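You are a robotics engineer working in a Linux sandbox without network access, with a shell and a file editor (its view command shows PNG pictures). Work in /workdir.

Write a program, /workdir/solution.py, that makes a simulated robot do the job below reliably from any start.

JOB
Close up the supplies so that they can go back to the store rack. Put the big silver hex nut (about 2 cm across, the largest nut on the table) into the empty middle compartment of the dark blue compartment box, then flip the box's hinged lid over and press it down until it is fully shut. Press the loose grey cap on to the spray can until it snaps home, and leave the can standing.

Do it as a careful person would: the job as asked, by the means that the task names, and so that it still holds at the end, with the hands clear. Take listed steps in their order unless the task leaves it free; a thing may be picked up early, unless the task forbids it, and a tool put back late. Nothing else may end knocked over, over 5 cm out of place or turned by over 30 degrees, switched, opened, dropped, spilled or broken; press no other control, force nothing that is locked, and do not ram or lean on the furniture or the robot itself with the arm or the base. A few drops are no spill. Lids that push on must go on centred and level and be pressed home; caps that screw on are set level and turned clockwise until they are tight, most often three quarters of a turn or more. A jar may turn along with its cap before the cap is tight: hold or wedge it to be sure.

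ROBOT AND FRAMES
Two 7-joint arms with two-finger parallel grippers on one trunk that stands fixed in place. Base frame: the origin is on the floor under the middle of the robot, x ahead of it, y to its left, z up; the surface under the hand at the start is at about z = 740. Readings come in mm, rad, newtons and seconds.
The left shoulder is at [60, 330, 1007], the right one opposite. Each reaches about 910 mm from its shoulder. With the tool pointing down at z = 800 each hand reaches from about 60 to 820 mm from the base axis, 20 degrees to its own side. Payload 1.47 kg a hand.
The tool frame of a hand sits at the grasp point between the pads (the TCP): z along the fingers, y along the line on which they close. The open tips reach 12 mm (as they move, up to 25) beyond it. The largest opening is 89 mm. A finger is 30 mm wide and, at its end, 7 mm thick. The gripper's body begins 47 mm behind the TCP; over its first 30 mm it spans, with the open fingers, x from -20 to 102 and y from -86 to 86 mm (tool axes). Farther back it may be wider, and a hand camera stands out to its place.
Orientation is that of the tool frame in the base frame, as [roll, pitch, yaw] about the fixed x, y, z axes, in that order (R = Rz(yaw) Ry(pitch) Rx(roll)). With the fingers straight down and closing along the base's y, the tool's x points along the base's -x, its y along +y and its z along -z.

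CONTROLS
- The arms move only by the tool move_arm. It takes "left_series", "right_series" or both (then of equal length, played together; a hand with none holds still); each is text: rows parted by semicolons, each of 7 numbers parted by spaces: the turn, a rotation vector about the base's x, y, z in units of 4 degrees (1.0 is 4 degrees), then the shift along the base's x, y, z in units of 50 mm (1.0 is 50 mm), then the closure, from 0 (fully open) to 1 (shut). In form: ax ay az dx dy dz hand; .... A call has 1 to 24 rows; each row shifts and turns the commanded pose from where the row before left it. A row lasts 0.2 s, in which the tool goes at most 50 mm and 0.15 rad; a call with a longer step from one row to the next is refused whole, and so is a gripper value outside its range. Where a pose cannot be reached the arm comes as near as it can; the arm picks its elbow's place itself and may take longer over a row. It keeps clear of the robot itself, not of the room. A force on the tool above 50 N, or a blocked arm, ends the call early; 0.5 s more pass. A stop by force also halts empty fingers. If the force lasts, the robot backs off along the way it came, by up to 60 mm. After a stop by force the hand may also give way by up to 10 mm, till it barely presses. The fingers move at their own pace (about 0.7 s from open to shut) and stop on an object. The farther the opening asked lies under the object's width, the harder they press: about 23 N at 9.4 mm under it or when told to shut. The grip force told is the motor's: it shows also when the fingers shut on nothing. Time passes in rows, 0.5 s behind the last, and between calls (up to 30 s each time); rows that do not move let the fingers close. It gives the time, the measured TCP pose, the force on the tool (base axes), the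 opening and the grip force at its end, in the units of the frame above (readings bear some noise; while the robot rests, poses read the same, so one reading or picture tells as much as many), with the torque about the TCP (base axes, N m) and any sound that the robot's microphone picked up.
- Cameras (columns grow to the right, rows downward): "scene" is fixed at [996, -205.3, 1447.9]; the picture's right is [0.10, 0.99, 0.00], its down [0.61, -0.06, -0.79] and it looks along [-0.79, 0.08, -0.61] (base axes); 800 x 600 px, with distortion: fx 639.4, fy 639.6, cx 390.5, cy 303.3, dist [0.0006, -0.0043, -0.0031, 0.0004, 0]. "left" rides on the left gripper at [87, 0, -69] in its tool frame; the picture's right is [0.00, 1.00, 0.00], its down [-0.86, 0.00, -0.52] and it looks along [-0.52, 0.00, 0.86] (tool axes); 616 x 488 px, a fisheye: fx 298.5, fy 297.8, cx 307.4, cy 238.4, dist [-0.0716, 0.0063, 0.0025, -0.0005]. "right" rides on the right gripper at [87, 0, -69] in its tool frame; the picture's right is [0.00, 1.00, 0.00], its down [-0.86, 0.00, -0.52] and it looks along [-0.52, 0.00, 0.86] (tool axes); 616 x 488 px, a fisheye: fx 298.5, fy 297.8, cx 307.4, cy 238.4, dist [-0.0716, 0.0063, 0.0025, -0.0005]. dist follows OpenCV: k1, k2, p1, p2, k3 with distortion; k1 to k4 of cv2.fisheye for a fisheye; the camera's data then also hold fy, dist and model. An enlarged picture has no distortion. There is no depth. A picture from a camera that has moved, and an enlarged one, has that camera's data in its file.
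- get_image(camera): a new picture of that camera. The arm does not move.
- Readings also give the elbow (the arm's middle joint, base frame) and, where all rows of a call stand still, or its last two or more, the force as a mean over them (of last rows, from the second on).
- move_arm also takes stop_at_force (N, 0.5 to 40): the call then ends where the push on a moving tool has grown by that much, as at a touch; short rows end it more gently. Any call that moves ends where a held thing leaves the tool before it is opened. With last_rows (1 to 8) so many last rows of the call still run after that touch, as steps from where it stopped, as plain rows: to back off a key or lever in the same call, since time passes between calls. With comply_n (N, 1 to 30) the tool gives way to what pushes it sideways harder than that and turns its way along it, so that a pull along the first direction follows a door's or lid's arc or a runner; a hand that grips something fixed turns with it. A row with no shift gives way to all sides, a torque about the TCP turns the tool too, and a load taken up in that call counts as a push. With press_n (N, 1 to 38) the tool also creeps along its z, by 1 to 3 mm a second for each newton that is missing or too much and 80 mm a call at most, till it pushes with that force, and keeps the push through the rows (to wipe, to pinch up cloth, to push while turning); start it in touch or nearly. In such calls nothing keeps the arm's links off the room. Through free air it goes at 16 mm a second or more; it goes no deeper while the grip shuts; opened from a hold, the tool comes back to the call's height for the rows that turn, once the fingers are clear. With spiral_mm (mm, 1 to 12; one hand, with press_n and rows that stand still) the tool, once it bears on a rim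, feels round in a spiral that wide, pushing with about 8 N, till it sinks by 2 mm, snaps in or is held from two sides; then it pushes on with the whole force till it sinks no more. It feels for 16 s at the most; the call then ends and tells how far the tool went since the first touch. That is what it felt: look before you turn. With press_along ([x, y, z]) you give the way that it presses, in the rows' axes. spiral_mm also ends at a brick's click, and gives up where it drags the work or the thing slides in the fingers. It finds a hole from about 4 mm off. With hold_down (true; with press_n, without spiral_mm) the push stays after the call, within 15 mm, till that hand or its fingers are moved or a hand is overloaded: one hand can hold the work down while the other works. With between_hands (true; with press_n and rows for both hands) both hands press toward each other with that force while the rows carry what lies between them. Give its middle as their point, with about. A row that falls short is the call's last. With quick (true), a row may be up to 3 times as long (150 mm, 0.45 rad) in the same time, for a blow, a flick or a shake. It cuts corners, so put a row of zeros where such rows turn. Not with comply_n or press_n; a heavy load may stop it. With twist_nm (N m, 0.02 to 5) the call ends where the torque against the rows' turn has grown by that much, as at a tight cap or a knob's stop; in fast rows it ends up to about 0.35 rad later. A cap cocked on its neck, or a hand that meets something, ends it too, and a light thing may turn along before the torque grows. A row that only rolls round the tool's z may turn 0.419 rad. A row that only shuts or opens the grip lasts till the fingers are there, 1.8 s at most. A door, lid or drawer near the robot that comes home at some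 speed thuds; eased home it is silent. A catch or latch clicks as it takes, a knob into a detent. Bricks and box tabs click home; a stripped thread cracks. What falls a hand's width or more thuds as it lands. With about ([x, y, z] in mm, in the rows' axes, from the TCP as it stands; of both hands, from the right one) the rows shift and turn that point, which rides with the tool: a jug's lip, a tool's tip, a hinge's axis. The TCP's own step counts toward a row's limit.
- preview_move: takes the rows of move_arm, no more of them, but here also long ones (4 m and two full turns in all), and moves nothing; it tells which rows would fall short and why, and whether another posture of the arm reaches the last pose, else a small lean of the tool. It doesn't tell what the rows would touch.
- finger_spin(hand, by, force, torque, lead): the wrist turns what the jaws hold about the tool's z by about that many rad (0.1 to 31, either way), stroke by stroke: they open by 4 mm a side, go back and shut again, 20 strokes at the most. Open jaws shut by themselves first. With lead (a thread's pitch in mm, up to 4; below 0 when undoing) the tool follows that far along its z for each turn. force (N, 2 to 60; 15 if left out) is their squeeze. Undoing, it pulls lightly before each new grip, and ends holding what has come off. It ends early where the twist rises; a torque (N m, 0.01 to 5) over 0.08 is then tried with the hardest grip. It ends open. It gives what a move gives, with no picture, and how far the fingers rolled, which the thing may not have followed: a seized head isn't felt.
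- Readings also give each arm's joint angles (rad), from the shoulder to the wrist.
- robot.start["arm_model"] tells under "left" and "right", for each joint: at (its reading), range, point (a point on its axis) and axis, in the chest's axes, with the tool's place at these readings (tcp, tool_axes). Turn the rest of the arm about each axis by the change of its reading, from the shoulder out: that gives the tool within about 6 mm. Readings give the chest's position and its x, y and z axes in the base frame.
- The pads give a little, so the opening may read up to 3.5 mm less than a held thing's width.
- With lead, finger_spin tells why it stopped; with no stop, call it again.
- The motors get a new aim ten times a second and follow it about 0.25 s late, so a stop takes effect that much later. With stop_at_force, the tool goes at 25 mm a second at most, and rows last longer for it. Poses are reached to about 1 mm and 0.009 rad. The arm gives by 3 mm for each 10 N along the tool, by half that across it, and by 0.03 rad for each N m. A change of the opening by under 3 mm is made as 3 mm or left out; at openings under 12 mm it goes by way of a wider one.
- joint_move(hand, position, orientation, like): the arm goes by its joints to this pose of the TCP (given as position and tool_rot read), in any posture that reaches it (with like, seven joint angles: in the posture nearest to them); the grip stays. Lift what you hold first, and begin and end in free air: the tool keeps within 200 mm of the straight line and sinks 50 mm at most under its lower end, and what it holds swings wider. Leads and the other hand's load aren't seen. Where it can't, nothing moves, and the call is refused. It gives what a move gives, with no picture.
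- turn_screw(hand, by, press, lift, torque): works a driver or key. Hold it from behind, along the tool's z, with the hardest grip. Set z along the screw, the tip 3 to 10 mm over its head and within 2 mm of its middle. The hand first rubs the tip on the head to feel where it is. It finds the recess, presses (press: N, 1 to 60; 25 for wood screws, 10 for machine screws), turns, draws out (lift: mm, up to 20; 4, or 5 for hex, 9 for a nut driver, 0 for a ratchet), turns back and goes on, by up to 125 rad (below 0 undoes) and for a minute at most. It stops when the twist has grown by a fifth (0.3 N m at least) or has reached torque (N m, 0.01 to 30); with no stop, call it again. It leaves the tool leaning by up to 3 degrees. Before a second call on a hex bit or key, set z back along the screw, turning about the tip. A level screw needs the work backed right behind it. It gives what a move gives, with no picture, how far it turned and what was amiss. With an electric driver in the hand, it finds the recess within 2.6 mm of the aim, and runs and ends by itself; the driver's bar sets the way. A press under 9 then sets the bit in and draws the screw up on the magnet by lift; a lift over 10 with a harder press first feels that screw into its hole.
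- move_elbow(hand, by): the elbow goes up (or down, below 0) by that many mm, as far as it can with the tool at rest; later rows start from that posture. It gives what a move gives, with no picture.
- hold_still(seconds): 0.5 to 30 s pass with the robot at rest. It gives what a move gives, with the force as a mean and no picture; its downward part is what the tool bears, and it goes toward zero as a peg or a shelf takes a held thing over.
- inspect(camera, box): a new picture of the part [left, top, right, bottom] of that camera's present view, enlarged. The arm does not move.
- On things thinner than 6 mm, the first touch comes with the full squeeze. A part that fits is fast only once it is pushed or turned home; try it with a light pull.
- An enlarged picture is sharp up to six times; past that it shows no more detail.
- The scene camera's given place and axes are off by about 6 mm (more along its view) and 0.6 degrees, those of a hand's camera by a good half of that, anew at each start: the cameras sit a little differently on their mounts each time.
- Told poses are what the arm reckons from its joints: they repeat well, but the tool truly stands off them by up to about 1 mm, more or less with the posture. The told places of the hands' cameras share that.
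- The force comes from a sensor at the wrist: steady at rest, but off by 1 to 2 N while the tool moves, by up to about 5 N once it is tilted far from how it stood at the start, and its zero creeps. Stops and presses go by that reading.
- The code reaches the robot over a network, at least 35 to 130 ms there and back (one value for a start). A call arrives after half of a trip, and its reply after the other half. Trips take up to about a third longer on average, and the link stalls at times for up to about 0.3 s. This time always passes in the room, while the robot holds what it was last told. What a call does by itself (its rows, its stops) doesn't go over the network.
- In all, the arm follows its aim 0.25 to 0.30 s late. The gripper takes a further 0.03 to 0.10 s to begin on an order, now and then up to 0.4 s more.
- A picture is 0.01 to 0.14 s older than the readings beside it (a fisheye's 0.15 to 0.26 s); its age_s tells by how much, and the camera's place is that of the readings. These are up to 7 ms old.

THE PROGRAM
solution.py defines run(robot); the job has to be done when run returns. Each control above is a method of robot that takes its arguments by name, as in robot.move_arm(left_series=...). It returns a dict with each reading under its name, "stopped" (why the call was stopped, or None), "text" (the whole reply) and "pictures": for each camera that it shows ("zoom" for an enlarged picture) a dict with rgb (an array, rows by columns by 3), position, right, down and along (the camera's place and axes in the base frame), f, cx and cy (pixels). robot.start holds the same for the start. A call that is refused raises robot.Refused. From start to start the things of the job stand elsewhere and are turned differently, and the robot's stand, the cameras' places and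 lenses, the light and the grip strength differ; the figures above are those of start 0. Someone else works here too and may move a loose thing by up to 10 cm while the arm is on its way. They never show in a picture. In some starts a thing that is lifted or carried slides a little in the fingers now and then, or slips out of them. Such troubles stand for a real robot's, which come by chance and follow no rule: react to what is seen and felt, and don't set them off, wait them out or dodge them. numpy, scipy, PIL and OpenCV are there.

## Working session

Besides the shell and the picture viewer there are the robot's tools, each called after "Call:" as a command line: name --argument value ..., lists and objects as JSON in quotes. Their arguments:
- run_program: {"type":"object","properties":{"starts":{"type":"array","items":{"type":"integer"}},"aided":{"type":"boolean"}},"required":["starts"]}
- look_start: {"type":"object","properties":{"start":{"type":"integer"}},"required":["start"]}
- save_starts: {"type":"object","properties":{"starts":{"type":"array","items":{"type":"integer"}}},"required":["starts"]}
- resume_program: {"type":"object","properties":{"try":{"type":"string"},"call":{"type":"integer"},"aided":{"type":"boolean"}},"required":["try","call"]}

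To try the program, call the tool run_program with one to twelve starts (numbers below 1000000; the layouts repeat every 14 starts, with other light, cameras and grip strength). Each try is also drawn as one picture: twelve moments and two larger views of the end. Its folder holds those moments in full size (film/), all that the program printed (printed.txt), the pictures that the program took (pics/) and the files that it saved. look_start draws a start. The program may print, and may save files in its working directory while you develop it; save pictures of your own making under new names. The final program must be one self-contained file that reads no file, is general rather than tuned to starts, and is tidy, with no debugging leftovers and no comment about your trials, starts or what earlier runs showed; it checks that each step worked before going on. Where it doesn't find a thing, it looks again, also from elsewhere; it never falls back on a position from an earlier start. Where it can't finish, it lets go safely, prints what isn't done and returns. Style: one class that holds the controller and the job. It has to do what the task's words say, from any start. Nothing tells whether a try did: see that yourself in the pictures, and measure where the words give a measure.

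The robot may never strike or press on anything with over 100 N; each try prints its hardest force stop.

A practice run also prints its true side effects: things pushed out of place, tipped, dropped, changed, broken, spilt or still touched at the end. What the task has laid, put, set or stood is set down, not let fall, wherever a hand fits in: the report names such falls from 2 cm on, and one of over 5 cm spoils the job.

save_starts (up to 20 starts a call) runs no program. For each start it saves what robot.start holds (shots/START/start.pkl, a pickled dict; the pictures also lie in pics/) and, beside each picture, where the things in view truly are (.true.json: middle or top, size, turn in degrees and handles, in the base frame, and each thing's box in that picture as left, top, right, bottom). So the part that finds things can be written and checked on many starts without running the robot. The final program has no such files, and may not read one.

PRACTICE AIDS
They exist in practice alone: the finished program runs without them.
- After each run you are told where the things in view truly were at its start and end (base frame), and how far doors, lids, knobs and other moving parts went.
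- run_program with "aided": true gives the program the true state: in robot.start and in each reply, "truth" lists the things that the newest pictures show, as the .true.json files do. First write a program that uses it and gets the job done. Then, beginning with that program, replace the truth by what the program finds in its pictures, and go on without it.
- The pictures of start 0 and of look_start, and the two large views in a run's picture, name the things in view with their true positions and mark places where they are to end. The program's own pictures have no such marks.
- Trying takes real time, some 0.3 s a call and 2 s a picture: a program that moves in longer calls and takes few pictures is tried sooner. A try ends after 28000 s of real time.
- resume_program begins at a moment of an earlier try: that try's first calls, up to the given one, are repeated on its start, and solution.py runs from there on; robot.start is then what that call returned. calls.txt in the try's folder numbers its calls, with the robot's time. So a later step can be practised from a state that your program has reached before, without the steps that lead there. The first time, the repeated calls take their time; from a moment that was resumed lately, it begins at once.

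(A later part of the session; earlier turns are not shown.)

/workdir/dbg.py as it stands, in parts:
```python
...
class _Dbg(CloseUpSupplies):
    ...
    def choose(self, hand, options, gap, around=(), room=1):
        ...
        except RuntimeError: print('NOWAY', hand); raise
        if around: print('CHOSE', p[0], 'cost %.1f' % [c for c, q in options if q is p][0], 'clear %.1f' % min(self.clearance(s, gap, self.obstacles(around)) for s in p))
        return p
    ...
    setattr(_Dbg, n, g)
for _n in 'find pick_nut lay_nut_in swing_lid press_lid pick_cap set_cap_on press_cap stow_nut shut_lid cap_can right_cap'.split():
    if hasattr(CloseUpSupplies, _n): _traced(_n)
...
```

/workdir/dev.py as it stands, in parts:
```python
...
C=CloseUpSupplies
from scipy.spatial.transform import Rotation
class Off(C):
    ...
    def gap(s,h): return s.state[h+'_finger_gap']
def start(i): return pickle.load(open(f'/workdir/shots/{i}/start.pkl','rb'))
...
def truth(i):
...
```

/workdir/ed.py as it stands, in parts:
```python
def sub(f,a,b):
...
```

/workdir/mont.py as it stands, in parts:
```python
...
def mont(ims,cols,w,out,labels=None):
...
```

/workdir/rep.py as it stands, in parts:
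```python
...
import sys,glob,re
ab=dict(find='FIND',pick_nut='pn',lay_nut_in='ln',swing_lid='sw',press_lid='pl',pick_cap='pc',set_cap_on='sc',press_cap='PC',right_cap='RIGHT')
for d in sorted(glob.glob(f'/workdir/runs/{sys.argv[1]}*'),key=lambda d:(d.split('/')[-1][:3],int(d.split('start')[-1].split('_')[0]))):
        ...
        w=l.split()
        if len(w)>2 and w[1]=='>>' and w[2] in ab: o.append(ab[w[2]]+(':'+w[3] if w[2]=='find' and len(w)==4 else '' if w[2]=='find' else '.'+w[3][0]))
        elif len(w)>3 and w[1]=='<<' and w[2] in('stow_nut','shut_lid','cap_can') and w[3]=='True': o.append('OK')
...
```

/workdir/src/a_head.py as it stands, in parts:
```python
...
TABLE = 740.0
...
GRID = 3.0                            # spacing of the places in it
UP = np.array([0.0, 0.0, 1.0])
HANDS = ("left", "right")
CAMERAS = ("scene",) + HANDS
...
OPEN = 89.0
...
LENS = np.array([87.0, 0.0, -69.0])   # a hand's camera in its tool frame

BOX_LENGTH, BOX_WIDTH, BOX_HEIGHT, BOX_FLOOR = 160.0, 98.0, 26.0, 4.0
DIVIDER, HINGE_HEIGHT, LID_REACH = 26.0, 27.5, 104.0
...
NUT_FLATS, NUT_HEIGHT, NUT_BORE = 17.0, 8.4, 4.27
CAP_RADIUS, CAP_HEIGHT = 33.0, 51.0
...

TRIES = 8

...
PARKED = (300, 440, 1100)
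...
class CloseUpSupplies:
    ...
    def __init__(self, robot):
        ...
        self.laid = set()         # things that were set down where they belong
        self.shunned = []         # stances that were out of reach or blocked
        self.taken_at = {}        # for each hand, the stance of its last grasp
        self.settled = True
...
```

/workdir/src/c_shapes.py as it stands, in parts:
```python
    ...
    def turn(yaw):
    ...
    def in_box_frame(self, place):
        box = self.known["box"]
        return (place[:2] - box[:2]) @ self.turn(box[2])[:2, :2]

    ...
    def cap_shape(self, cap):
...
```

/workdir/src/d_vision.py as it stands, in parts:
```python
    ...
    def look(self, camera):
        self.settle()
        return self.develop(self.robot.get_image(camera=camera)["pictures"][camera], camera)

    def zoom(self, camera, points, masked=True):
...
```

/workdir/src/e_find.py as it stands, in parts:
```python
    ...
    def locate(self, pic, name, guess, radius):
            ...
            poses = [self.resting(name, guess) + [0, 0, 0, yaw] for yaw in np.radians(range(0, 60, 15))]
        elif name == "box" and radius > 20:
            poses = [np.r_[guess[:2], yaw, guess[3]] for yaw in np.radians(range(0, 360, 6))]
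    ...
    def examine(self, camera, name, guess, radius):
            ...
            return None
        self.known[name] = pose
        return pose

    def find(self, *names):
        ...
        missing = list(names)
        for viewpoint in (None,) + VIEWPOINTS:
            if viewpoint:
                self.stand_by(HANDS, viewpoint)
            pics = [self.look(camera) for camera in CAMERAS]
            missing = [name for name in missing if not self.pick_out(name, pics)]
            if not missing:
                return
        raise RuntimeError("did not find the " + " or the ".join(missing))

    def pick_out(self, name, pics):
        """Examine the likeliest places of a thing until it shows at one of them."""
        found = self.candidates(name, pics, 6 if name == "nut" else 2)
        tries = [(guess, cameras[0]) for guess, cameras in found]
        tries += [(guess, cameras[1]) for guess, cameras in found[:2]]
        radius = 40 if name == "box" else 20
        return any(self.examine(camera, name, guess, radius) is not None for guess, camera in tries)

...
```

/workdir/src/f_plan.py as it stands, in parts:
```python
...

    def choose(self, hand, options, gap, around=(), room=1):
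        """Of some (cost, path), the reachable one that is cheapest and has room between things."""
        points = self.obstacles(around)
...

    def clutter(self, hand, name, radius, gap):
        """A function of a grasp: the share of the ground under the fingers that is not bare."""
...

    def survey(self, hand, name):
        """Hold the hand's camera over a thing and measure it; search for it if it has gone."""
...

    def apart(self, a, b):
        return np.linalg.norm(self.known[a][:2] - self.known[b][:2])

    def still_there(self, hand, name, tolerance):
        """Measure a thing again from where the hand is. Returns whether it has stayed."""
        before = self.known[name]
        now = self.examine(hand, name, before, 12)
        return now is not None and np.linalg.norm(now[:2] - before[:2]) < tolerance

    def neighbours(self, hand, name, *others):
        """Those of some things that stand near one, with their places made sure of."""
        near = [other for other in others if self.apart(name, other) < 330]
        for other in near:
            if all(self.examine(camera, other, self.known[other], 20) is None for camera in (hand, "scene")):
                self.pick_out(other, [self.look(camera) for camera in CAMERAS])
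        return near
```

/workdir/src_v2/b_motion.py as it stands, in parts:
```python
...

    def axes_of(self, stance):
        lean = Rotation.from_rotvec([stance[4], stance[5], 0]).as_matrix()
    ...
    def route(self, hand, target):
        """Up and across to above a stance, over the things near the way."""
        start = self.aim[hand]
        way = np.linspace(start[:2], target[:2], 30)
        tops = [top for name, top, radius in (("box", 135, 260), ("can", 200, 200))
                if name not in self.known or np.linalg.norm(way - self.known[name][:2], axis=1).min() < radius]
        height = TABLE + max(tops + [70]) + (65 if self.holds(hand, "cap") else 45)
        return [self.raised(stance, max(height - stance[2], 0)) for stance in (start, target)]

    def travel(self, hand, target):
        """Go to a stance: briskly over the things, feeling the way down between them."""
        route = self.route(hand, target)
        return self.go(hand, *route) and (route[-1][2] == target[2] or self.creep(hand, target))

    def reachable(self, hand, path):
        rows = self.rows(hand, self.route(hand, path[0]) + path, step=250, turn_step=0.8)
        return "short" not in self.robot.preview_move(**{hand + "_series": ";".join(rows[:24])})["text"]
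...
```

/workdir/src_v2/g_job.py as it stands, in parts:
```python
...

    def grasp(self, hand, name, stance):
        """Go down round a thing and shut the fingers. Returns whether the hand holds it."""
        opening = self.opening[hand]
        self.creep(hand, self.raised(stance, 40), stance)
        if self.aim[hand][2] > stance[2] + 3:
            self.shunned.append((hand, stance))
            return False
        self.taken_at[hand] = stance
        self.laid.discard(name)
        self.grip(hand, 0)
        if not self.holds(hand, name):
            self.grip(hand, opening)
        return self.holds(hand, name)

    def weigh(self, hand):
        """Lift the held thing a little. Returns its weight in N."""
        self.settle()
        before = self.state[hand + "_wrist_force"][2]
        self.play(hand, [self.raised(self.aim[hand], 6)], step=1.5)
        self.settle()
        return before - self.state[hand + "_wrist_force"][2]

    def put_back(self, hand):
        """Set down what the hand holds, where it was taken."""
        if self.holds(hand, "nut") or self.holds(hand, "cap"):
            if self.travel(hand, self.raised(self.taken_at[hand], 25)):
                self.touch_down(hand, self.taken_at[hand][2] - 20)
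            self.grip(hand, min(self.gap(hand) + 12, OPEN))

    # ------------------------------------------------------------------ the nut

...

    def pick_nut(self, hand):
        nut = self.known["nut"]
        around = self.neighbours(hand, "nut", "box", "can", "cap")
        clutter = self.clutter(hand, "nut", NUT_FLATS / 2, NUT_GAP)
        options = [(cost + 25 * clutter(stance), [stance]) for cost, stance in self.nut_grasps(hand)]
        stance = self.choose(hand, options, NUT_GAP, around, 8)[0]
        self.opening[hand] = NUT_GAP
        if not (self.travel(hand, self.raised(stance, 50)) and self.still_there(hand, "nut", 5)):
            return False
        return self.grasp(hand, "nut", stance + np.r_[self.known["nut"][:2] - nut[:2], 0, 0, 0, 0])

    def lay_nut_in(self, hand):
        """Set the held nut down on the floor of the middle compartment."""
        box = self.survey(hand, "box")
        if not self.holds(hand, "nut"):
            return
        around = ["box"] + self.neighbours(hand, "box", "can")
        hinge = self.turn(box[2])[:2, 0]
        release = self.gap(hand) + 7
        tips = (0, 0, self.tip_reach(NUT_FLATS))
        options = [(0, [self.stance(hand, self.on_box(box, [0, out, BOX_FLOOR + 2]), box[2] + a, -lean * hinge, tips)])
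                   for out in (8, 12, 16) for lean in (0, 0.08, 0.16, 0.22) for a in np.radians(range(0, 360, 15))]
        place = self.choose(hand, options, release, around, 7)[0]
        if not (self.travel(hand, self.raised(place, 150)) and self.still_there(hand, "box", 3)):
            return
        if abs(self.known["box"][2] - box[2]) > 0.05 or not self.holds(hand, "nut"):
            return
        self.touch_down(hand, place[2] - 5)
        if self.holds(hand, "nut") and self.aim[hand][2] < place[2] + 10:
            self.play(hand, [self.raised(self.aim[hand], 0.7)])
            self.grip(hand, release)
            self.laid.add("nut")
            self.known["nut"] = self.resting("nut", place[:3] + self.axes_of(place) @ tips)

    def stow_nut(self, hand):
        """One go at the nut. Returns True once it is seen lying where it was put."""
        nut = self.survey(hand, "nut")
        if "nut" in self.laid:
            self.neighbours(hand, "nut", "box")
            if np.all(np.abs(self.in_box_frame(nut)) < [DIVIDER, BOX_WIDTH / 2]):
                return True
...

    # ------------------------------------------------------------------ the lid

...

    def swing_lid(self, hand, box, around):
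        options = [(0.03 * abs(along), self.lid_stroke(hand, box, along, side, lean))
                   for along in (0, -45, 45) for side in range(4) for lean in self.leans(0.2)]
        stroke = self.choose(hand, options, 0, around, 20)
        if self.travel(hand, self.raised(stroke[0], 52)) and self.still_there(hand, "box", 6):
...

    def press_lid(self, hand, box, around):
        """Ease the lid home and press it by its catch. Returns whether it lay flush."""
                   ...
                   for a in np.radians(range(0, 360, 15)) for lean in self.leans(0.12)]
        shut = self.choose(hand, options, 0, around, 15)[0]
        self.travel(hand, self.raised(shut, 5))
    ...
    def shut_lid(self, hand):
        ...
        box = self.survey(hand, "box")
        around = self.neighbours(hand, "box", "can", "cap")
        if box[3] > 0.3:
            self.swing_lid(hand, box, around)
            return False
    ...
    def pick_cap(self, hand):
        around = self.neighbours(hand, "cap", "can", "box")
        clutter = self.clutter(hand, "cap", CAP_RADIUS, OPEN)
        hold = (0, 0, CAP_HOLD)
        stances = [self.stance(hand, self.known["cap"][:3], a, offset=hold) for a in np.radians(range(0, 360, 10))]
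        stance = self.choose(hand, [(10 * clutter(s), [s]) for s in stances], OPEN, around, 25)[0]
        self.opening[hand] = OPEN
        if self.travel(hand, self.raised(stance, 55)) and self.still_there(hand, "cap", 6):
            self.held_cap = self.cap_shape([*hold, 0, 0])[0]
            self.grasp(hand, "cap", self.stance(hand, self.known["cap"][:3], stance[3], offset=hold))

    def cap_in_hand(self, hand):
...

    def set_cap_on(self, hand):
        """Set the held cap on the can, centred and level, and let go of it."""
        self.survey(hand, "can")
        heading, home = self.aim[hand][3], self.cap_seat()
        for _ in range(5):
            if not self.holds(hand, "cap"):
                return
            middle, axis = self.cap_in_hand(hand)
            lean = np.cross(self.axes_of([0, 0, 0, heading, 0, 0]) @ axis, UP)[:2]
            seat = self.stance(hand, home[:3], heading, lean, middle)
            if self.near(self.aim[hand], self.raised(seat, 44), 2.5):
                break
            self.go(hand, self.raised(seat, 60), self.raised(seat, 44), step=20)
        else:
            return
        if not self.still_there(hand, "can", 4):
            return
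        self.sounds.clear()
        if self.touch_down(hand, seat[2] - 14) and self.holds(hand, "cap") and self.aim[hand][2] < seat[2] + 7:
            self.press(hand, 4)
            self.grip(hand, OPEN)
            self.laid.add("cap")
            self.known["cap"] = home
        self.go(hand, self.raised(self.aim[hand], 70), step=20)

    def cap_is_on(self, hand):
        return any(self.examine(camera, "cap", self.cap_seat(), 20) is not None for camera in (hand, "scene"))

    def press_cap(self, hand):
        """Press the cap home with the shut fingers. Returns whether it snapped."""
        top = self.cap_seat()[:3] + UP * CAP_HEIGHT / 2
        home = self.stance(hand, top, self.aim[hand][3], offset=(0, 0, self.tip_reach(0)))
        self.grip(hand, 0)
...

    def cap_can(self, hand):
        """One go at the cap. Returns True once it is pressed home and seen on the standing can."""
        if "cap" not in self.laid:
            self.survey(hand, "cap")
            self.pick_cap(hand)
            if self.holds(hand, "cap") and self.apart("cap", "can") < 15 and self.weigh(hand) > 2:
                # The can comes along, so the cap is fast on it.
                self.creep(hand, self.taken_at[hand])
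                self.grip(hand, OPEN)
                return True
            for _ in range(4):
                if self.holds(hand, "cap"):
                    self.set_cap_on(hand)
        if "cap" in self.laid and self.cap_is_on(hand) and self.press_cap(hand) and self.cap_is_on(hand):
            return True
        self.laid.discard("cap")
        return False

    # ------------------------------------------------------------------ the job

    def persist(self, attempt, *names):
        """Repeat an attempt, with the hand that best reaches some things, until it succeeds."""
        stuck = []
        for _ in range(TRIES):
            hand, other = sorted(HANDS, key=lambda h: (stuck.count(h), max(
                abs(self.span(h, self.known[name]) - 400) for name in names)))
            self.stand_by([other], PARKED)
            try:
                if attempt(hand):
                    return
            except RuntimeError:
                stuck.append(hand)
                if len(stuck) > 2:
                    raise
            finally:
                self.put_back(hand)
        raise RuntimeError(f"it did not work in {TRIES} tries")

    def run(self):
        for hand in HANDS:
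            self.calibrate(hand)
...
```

View /workdir/v/m.png

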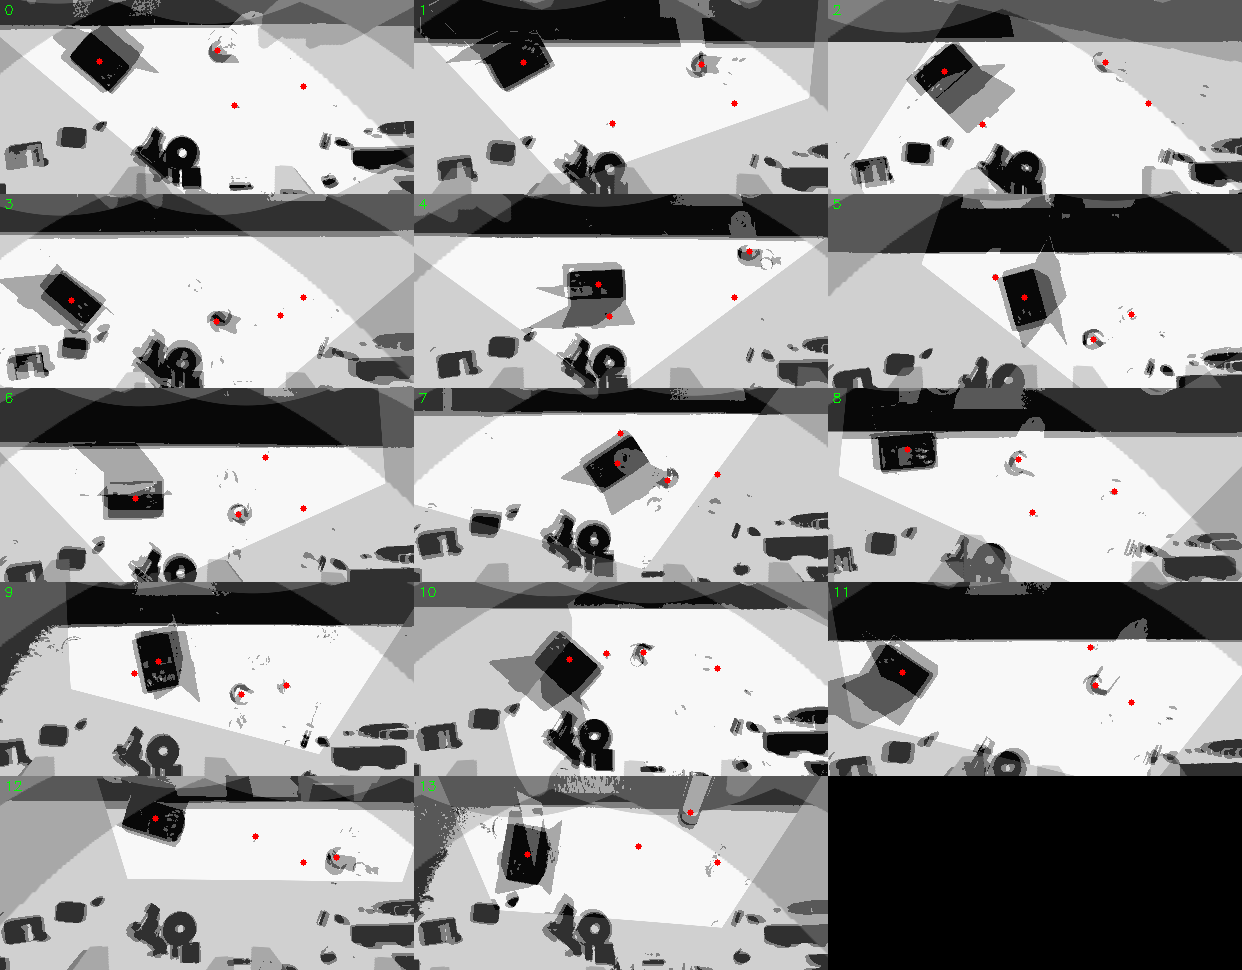

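```bash
cd /workdir && python3 - <<'E'
from ed import sub
# ---- head
sub('src/a_head.py','from scipy.spatial.transform','from scipy.sparse.csgraph import dijkstra\nfrom scipy.spatial import cKDTree\nfrom scipy.spatial.transform')
sub('src/a_head.py','TRIES = 8','TRIES = 10')
sub('src/a_head.py','''        self.shunned = []         # stances that were out of reach or blocked
''','''        self.fresh = set()        # things that were measured in the present attempt
        self.shunned = []         # grasps that came to nothing
        self.tare = 0.0
''')
sub('src/a_head.py','''BOX_LENGTH, BOX_WIDTH''','''LARGE = ("box", "can", "cap")
BOX_LENGTH, BOX_WIDTH''')
# ---- motion
sub('src/b_motion.py','''    def axes_of(self''','''    def laden(self, hand):
        return self.holds(hand, "nut") or self.holds(hand, "cap")

    def axes_of(self''')
sub('src/b_motion.py','''        start = self.aim[hand]
        way = np.linspace(start[:2], target[:2], 30)
        tops = [top for name, top, radius in (("box", 135, 260), ("can", 200, 200))
                if name not in self.known or np.linalg.norm(way - self.known[name][:2], axis=1).min() < radius]
        height = TABLE + max(tops + [70]) + (65 if self.holds(hand, "cap") else 45)
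        return [self.raised(stance, max(height - stance[2], 0)) for stance in (start, target)]
''','''        start = self.aim[hand]
        way = np.array([start[:2], *(self.safe_track(start, target) if self.laden(hand) else []), target[:2]])
        passed = np.linspace(way[:-1], way[1:], 30)
        tops = [top for name, top, radius in (("box", 135, 260), ("can", 200, 200))
                if name not in self.known or np.linalg.norm(passed - self.known[name][:2], axis=-1).min() < radius]
        height = TABLE + max(tops + [70]) + (65 if self.holds(hand, "cap") else 45)
        route = np.linspace(start, target, len(way))
        return list(np.c_[way, np.maximum(route[:, 2], height), route[:, 3:]])
''')
sub('src/b_motion.py','self.route(hand, path[0]) + path','self.route(hand, path[0])[-1:] + path')
sub('src/c_shapes.py','(place[:2] - box[:2]) @','(place[..., :2] - box[:2]) @')
sub('src/d_vision.py','''        return self.develop(self.robot.get_image(camera=camera)["pictures"][camera], camera)
''','''        pic = self.develop(self.robot.get_image(camera=camera)["pictures"][camera], camera)
        self.note_ground(pic)
        return pic
''')
# ---- find
sub('src/e_find.py','radius > 20','radius > 30')
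sub('src/e_find.py','''        radius = 40 if name == "box" else 20
''','''        radius = 40 if name == "box" else 30
''')
sub('src/e_find.py','''        self.known[name] = pose
''','''        self.known[name] = pose
        self.fresh.add(name)
''')
sub('src/e_find.py','''        for viewpoint in (None,) + VIEWPOINTS:
            if viewpoint:
                self.stand_by(HANDS, viewpoint)
            pics = [self.look(camera) for camera in CAMERAS]
            missing = [name for name in missing if not self.pick_out(name, pics)]
            if not missing:
                return
        raise RuntimeError("did not find the " + " or the ".join(missing))
''','''        for viewpoint in (None,) + VIEWPOINTS:
            if viewpoint:
                self.stand_by(HANDS, viewpoint)
            pics = [self.look(camera) for camera in CAMERAS]
            missing = [name for name in missing if not self.pick_out(name, pics)]
            if not missing:
                break
        if viewpoint:
            self.stand_by(HANDS, PARKED)
        if missing:
            raise RuntimeError("did not find the " + " or the ".join(missing))
''')
# ---- plan
s=open('src/f_plan.py').read()
a=s.index('    def choose(');b=s.index('    def clutter(')
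s=s[:a]+'''    def choose(self, hand, options, gaps, around=LARGE, room=1):
        """Of some (cost, path), the reachable one that is cheapest and has room between things."""
        points = self.obstacles(around)
        queue = [(cost + self.effort(hand, path[0]), False, k) for k, (cost, path) in enumerate(options)]
        heapq.heapify(queue)
        failed = list(self.shunned[hand])
        while queue and len(failed) < 40:
            cost, has_room, k = heapq.heappop(queue)
            path = options[k][1]
            if any(np.all(np.abs(path[0] - stance) < [10, 10, 10, 0.35, 0.06, 0.06]) for stance in failed):
                continue
            if not has_room:
                free = min(self.clearance(stance, gap, points) for stance in path for gap in gaps)
                if free > 1:
                    heapq.heappush(queue, (cost + 20 * max(1 - free / room, 0), True, k))
            elif self.reachable(hand, path):
                return path
            else:
                failed.append(path[0])
        raise RuntimeError("there is no way for the hand")

    def safe_track(self, start, end):
        """Points between two places over which a load that slips would do least harm.

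        They lie over bare table, and come over the box in line with its middle compartment.
        """
        hazard = 1.0 * (self.ground <= 0)
        for name in ("can", "cap"):
            hazard[np.linalg.norm(self.places[..., :2] - self.known[name][:2], axis=-1) < 40] = 1
        along, across = np.moveaxis(self.in_box_frame(self.places), -1, 0)
        box = (np.abs(along) < BOX_LENGTH / 2 + 6) & (np.abs(across) < BOX_WIDTH / 2 + 6)
        hazard[box] = 2 * ((np.abs(along) > DIVIDER) | (across < 10 - BOX_WIDTH / 2))[box]
        toll = 1 + sum(15 * ndimage.gaussian_filter(hazard, scatter / GRID) for scatter in (8, 25))
        spots = cKDTree(self.places[::3, ::3, :2].reshape(-1, 2))
        steps = spots.sparse_distance_matrix(spots, 7 * GRID, output_type="coo_matrix")
        here, goal = spots.query([start[:2], end[:2]])[1]
        onward = dijkstra(steps.multiply(toll[::3, ::3].ravel()), indices=goal, return_predecessors=True)[1]
        track = []
        while goal not in (here, onward[here]):
            here = onward[here]
            track.append(spots.data[here])
        return track

'''+s[b:]
a=s.index('    def survey(')
s=s[:a]+'''    def apart(self, a, b):
        return np.linalg.norm(self.known[a][:2] - self.known[b][:2])

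    def survey(self, hand, name):
        """Hold the hand's camera over a thing and measure it; search for it if it has gone."""
        for _ in range(3):
            height = 200 if name == "nut" and self.apart("nut", "can") > 280 else 265
            lens = np.r_[self.known[name][:2], TABLE + height - LENS[2]]
            views = [(0.1 * aside, [self.stance(hand, lens, self.aim[hand][3] + a, offset=LENS + [aside - 20, 0, 0])])
                     for a in np.radians(range(0, 360, 30)) for aside in (0, 60)]
            view = self.choose(hand, views, [OPEN])[0]
            if self.travel(hand, view) or self.travel(hand, view):
                if self.examine(hand, name, self.known[name], 30) is not None:
                    return self.known[name]
                self.find(name)
        raise RuntimeError(f"could not make out the {name} from above")

    def survey_around(self, hand, name):
        """Make sure of the places of the large things near one."""
        for other in LARGE:
            if other not in self.fresh and 15 < self.apart(name, other) < 300:
                if self.examine(hand, other, self.known[other], 30) is None:
                    self.survey(hand, other)

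    def still_there(self, hand, name, tolerance):
        """Measure a thing again from where the hand is. Returns whether it has stayed."""
        before = self.known[name]
        now = self.examine(hand, name, before, 12)
        if now is None:
            self.survey(hand, name)
            return False
        turned = name == "box" and abs(now[2] - before[2]) > tolerance / 60
        return np.linalg.norm(now[:2] - before[:2]) < tolerance and not turned
'''
open('src/f_plan.py','w').write(s)
sub('src/a_head.py','self.shunned = []         #','self.shunned = {hand: [] for hand in HANDS}   #')
# ---- job
s=open('src/g_job.py').read()
a=s.index('    def grasp(');b=s.index('    # ------------------------------------------------------------------ the nut')
s=s[:a]+'''    def grasp(self, hand, name, stance):
        """Go down round a thing and shut the fingers. Returns whether the hand holds it."""
        self.settle()
        opening, self.tare = self.opening[hand], self.state[hand + "_wrist_force"][2]
        self.creep(hand, self.raised(stance, 40), stance)
        if self.aim[hand][2] < stance[2] + 3:
            self.taken_at[hand] = stance
            self.grip(hand, 0)
            if self.holds(hand, name):
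                return True
            self.grip(hand, opening)
        self.shunned[hand].append(stance)
        return False

    def is_fast(self, hand):
        """Lift the held thing a little. If something heavy comes along, set it down and let go."""
        self.play(hand, [self.raised(self.aim[hand], 6)], step=1.5)
        self.settle()
        if self.tare - self.state[hand + "_wrist_force"][2] < 1.3:
            return False
        self.let_go(hand)
        return True

    def let_go(self, hand):
        """Set down what the hand holds, as high as it was taken."""
        self.touch_down(hand, self.taken_at[hand][2] - 20)
        self.grip(hand, min(self.gap(hand) + 12, OPEN))

'''+s[b:]
a=s.index('    def pick_nut(');b=s.index('    # ------------------------------------------------------------------ the lid')
s=s[:a]+'''    def pick_nut(self, hand):
        nut = self.known["nut"]
        clutter = self.clutter(hand, "nut", NUT_FLATS / 2, NUT_GAP)
        self.survey_around(hand, "nut")
        options = [(cost + 25 * clutter(stance), [stance]) for cost, stance in self.nut_grasps(hand)]
        stance = self.choose(hand, options, [NUT_GAP, NUT_FLATS], room=8)[0]
        self.opening[hand] = NUT_GAP
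        if self.travel(hand, self.raised(stance, 50)) and self.still_there(hand, "nut", 5):
            stance = stance + np.r_[self.known["nut"][:2] - nut[:2], 0, 0, 0, 0]
            if self.grasp(hand, "nut", stance) and self.apart("nut", "box") < 120 and self.is_fast(hand):
                self.shunned[hand].append(stance)

    def lay_nut_in(self, hand):
        """Set the held nut down on the floor of the middle compartment."""
        box = self.known["box"]
        hinge = self.turn(box[2])[:2, 0]
        release = self.gap(hand) + 7
        tips = (0, 0, self.tip_reach(NUT_FLATS))
        options = [(0, [self.stance(hand, self.on_box(box, [0, out, BOX_FLOOR + 2]), box[2] + a, -lean * hinge, tips)])
                   for out in (8, 12, 16) for lean in (0, 0.08, 0.16, 0.22) for a in np.radians(range(0, 360, 15))]
        place = self.choose(hand, options, [release], room=7)[0]
        if self.travel(hand, self.raised(place, 150)) and self.still_there(hand, "box", 3) and self.laden(hand):
            self.touch_down(hand, place[2] - 5)
            if self.laden(hand) and self.aim[hand][2] < place[2] + 10:
                self.play(hand, [self.raised(self.aim[hand], 0.7)])
                self.grip(hand, release)
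                self.laid.add("nut")
                self.known["nut"] = self.resting("nut", place[:3] + self.axes_of(place) @ tips)

    def stow_nut(self, hand):
        """One go at the nut. Returns True once it is seen lying where it was put."""
        self.survey(hand, "box")
        self.survey_around(hand, "box")
        nut = self.survey(hand, "nut")
        if np.all(np.abs(self.in_box_frame(nut)) < [DIVIDER, BOX_WIDTH / 2]):
            if "nut" in self.laid:
                return True
            self.laid.add("nut")      # It slipped in: try once to set it down as it should be.
        self.pick_nut(hand)
        for _ in range(4):
            if self.laden(hand):
                self.lay_nut_in(hand)
        return False

'''+s[b:]
s=s.replace('def swing_lid(self, hand, box, around)','def swing_lid(self, hand, box)').replace('def press_lid(self, hand, box, around)','def press_lid(self, hand, box)')
s=s.replace('options, 0, around, 20)','options, [0], ("can", "cap"), 20)').replace('options, 0, around, 15)','options, [0], ("can", "cap"), 15)')
s=s.replace('around = self.neighbours(hand, "box", "can", "cap")','self.survey_around(hand, "box")').replace('(hand, box, around)','(hand, box)')
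a=s.index('    def cap_can(')
s=s[:a]+'''    def cap_can(self, hand):
        """One go at the cap. Returns True once it is pressed home and seen on the standing can."""
        on_can = self.apart("cap", "can") < 15
        if not on_can:
            self.survey(hand, "can")
        self.survey(hand, "cap")
        if self.pick_cap(hand) and on_can and self.is_fast(hand):
            self.grip(hand, OPEN)
            return True
        for _ in range(4):
            if self.laden(hand) and self.set_cap_on(hand):
                return self.cap_is_on(hand) and self.press_cap(hand) and self.cap_is_on(hand)
        self.cap_is_on(hand)          # It may have slipped on to the can.
        return False

    # ------------------------------------------------------------------ the job

    def persist(self, attempt, *names):
        """Repeat an attempt, with the hand that best reaches some things, until it succeeds."""
        missing = [name for name in dict.fromkeys(LARGE + names) if name not in self.known]
        if missing:
            self.find(*missing)
        stuck = []
        for _ in range(TRIES):
            hand, other = sorted(HANDS, key=lambda h: (stuck.count(h), max(
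                abs(self.span(h, self.known[name]) - 400) for name in names)))
            self.stand_by([other], PARKED)
            self.fresh.clear()
            try:
                if attempt(hand):
                    return
            except (RuntimeError, self.robot.Refused):
                stuck.append(hand)
                if len(stuck) > 2:
                    raise
            finally:
                if self.laden(hand):
                    self.travel(hand, self.raised(self.taken_at[hand], 25))
                    self.let_go(hand)
        raise RuntimeError(f"it did not work in {TRIES} tries")

    def work_through(self, *steps):
        """Take steps in their order. Where one fails, say what is left undone."""
        for k, (_, attempt, *names) in enumerate(steps):
            try:
                self.persist(attempt, *names)
            except (RuntimeError, self.robot.Refused) as error:
                print(f"Not done: {', '.join(step[0] for step in steps[k:])} ({error}).")
                return

    def run(self):
        for hand in HANDS:
            self.calibrate(hand)
        self.work_through(("putting the nut into the box", self.stow_nut, "nut", "box"),
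                          ("shutting the lid", self.shut_lid, "box"))
        self.work_through(("pressing the cap on to the can", self.cap_can, "cap", "can"))
        self.stand_by(HANDS, PARKED)


def run(robot):
    CloseUpSupplies(robot).run()
'''
open('src/g_job.py','w').write(s)
sub('src/g_job.py','''        around = self.neighbours(hand, "cap", "can", "box")
        clutter = self.clutter(hand, "cap", CAP_RADIUS, OPEN)
''','''        """Returns whether the hand holds the cap."""
        clutter = self.clutter(hand, "cap", CAP_RADIUS, OPEN)
        self.survey_around(hand, "cap")
''')
sub('src/g_job.py','''OPEN, around, 25)[0]
        self.opening[hand] = OPEN
        if self.travel(hand, self.raised(stance, 55)) and self.still_there(hand, "cap", 6):
            self.held_cap = self.cap_shape([*hold, 0, 0])[0]
            self.grasp(hand, "cap", self.stance(hand, self.known["cap"][:3], stance[3], offset=hold))
''','''[OPEN], ("box", "can"), 25)[0]
        self.opening[hand] = OPEN
        self.held_cap = self.cap_shape([*hold, 0, 0])[0]
        return (self.travel(hand, self.raised(stance, 55)) and self.still_there(hand, "cap", 6)
                and self.grasp(hand, "cap", self.stance(hand, self.known["cap"][:3], stance[3], offset=hold)))
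''')
s=open('src/g_job.py').read()
a=s.index('    def set_cap_on(');b=s.index('    def cap_is_on(')
s=s[:a]+'''    def set_cap_on(self, hand):
        """Set the held cap on the can, centred and level. Returns whether it was let go there."""
        home = self.cap_seat()
        options = [(0, [self.stance(hand, home[:3], self.aim[hand][3] + a, offset=(0, 0, CAP_HOLD))])
                   for a in np.radians(range(0, 360, 15))]
        seat = self.choose(hand, options, [OPEN], ["box"], 25)[0]
        heading = seat[3]
        if not self.travel(hand, self.raised(seat, 77)):
            return False
        for _ in range(5):
            if not self.laden(hand):
                return False
            middle, axis = self.cap_in_hand(hand)
            lean = np.cross(self.axes_of([0, 0, 0, heading, 0, 0]) @ axis, UP)[:2]
            seat = self.stance(hand, home[:3], heading, lean, middle)
            if self.near(self.aim[hand], self.raised(seat, 44), 2.5):
                break
            self.go(hand, self.raised(seat, 60), self.raised(seat, 44), step=20)
        else:
            return False
        if not (self.laden(hand) and self.still_there(hand, "can", 4)):
            return False
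        self.sounds.clear()
        met = self.touch_down(hand, seat[2] - 14) and self.laden(hand) and self.aim[hand][2] < seat[2] + 7
        if met:
            self.press(hand, 4)
            self.grip(hand, OPEN)
            self.known["cap"] = home
        self.go(hand, self.raised(self.aim[hand], 70), step=20)
        return met

'''+s[b:]
open('src/g_job.py','w').write(s)
sub('dbg.py','''    def choose(self, hand, options, gap, around=(), room=1):
        try: p = super().choose(hand, options, gap, around, room)''','''    def choose(self, hand, options, gaps, around=LARGE, room=1):
        try: p = super().choose(hand, options, gaps, around, room)''')
sub('dbg.py',"if around: print('CHOSE'","if room > 1: print('CHOSE'")
sub('dbg.py',"for s in p))","for s in p for gap in gaps))")
sub('dbg.py',"'find pick_nut","'find survey is_fast pick_nut")
E
./build.sh dbg.py && cat > trk.py <<'E'
from dev import *
ims=[]
for i in range(14,28):
    st=start(i); j=Off(st); j.known=dict(truth(i))
    for c in CAMERAS: j.note_ground(j.develop(st['pictures'][c],c))
    t=time.time(); tr=j.safe_track(j.known['nut'],j.on_box(j.known['box'],[0,12,0])); t=time.time()-t
    im=cv2.resize(cv2.cvtColor((80+150*(j.ground>0)).astype('uint8'),cv2.COLOR_GRAY2BGR),None,fx=1.5,fy=1.5)
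    P=lambda p:(int((p[1]+680)/2),int((p[0]-120)/2))
    for p in j.obstacles(LARGE): cv2.circle(im,P(p),0,(255,0,0),-1)
    for p in tr: cv2.circle(im,P(p),2,(0,0,255),-1)
    for p in j.safe_track(j.known['cap'],j.known['can']): cv2.circle(im,P(p),2,(0,160,0),-1)
    ims.append(im[:250,40:540])
print(t); mont(ims,3,450,'v/m.png',[str(i) for i in range(14)])
E
python3 trk.py
```

```text
0.029232263565063477
```

View /workdir/v/m.png

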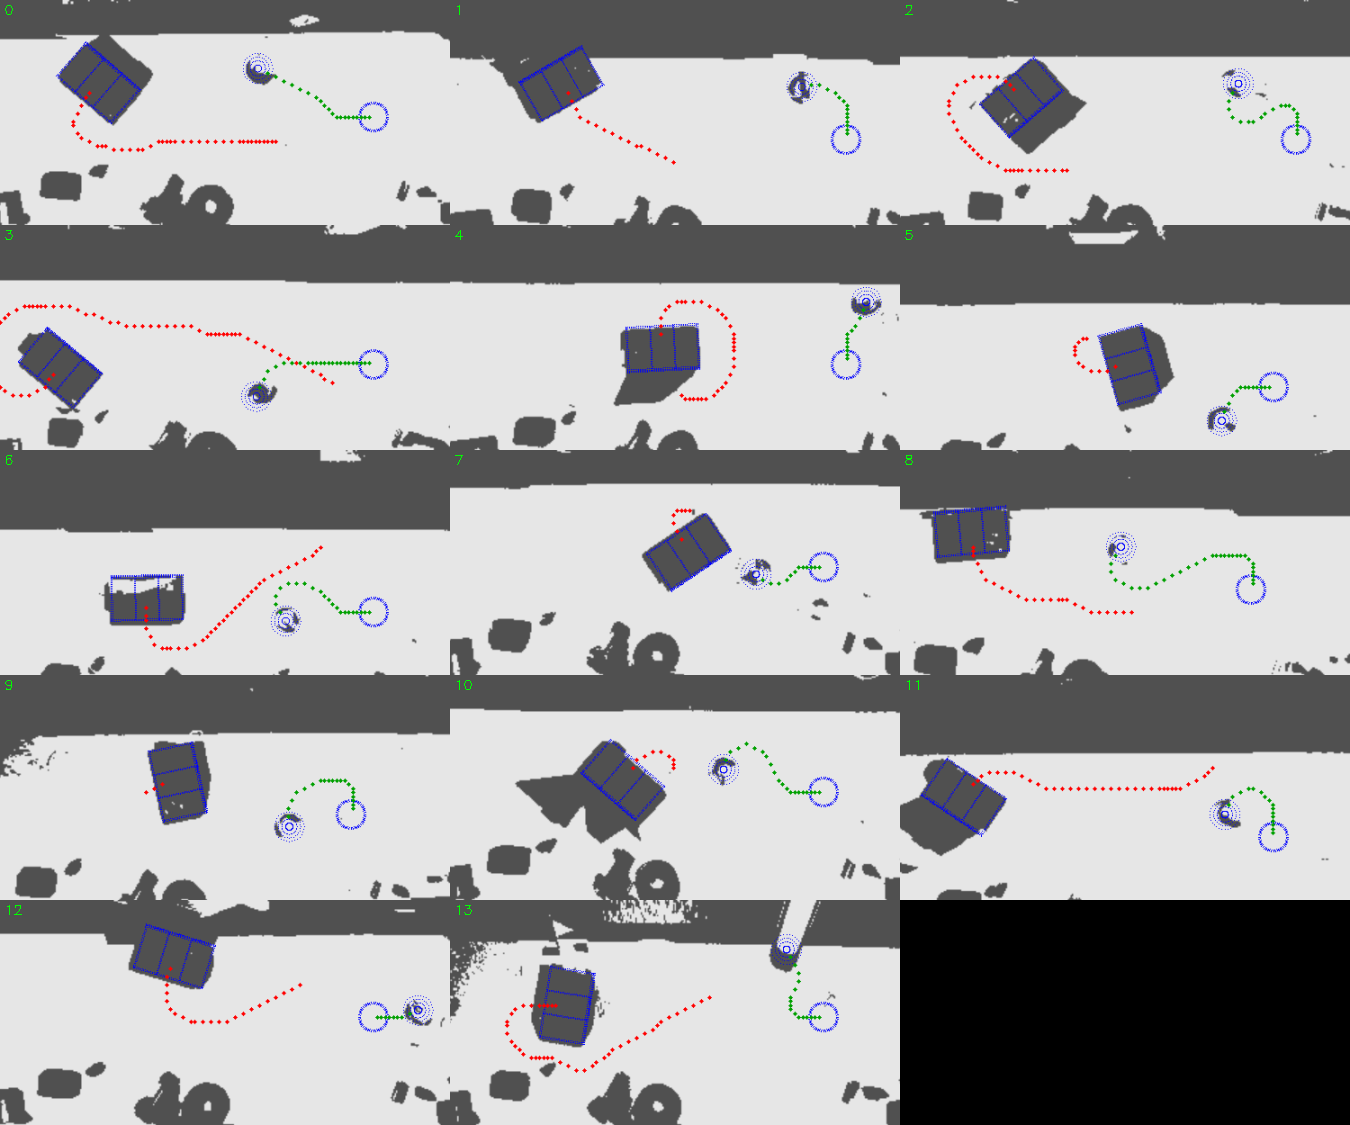

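```bash
cd /workdir && python3 - <<'E'
from ed import sub
sub('src/b_motion.py','if self.laden(hand) else []','if self.holds(hand, "nut") else []')
sub('src/b_motion.py','''        return self.go(hand, *route) and (route''','''        step = 25 if self.laden(hand) else 40
        return self.go(hand, *route, step=step) and (route''')
sub('src/f_plan.py','toll = 1 + sum(15 * ndimage.gaussian_filter(hazard, scatter / GRID) for scatter in (8, 25))','toll = 1 + 12 * ndimage.gaussian_filter(hazard, 8 / GRID) + 6 * ndimage.gaussian_filter(hazard, 25 / GRID)')
sub('src/f_plan.py','over which a load that','over which a nut that')
sub('rep.py',"ab=dict(","ab=dict(survey='s',")
sub('rep.py',"o.append(ab[w[2]]+(","o.append(w[4][0]+w[4][2] if w[2]=='survey' else ab[w[2]]+(")
E
./build.sh dbg.py
```

```text
(no output)
```

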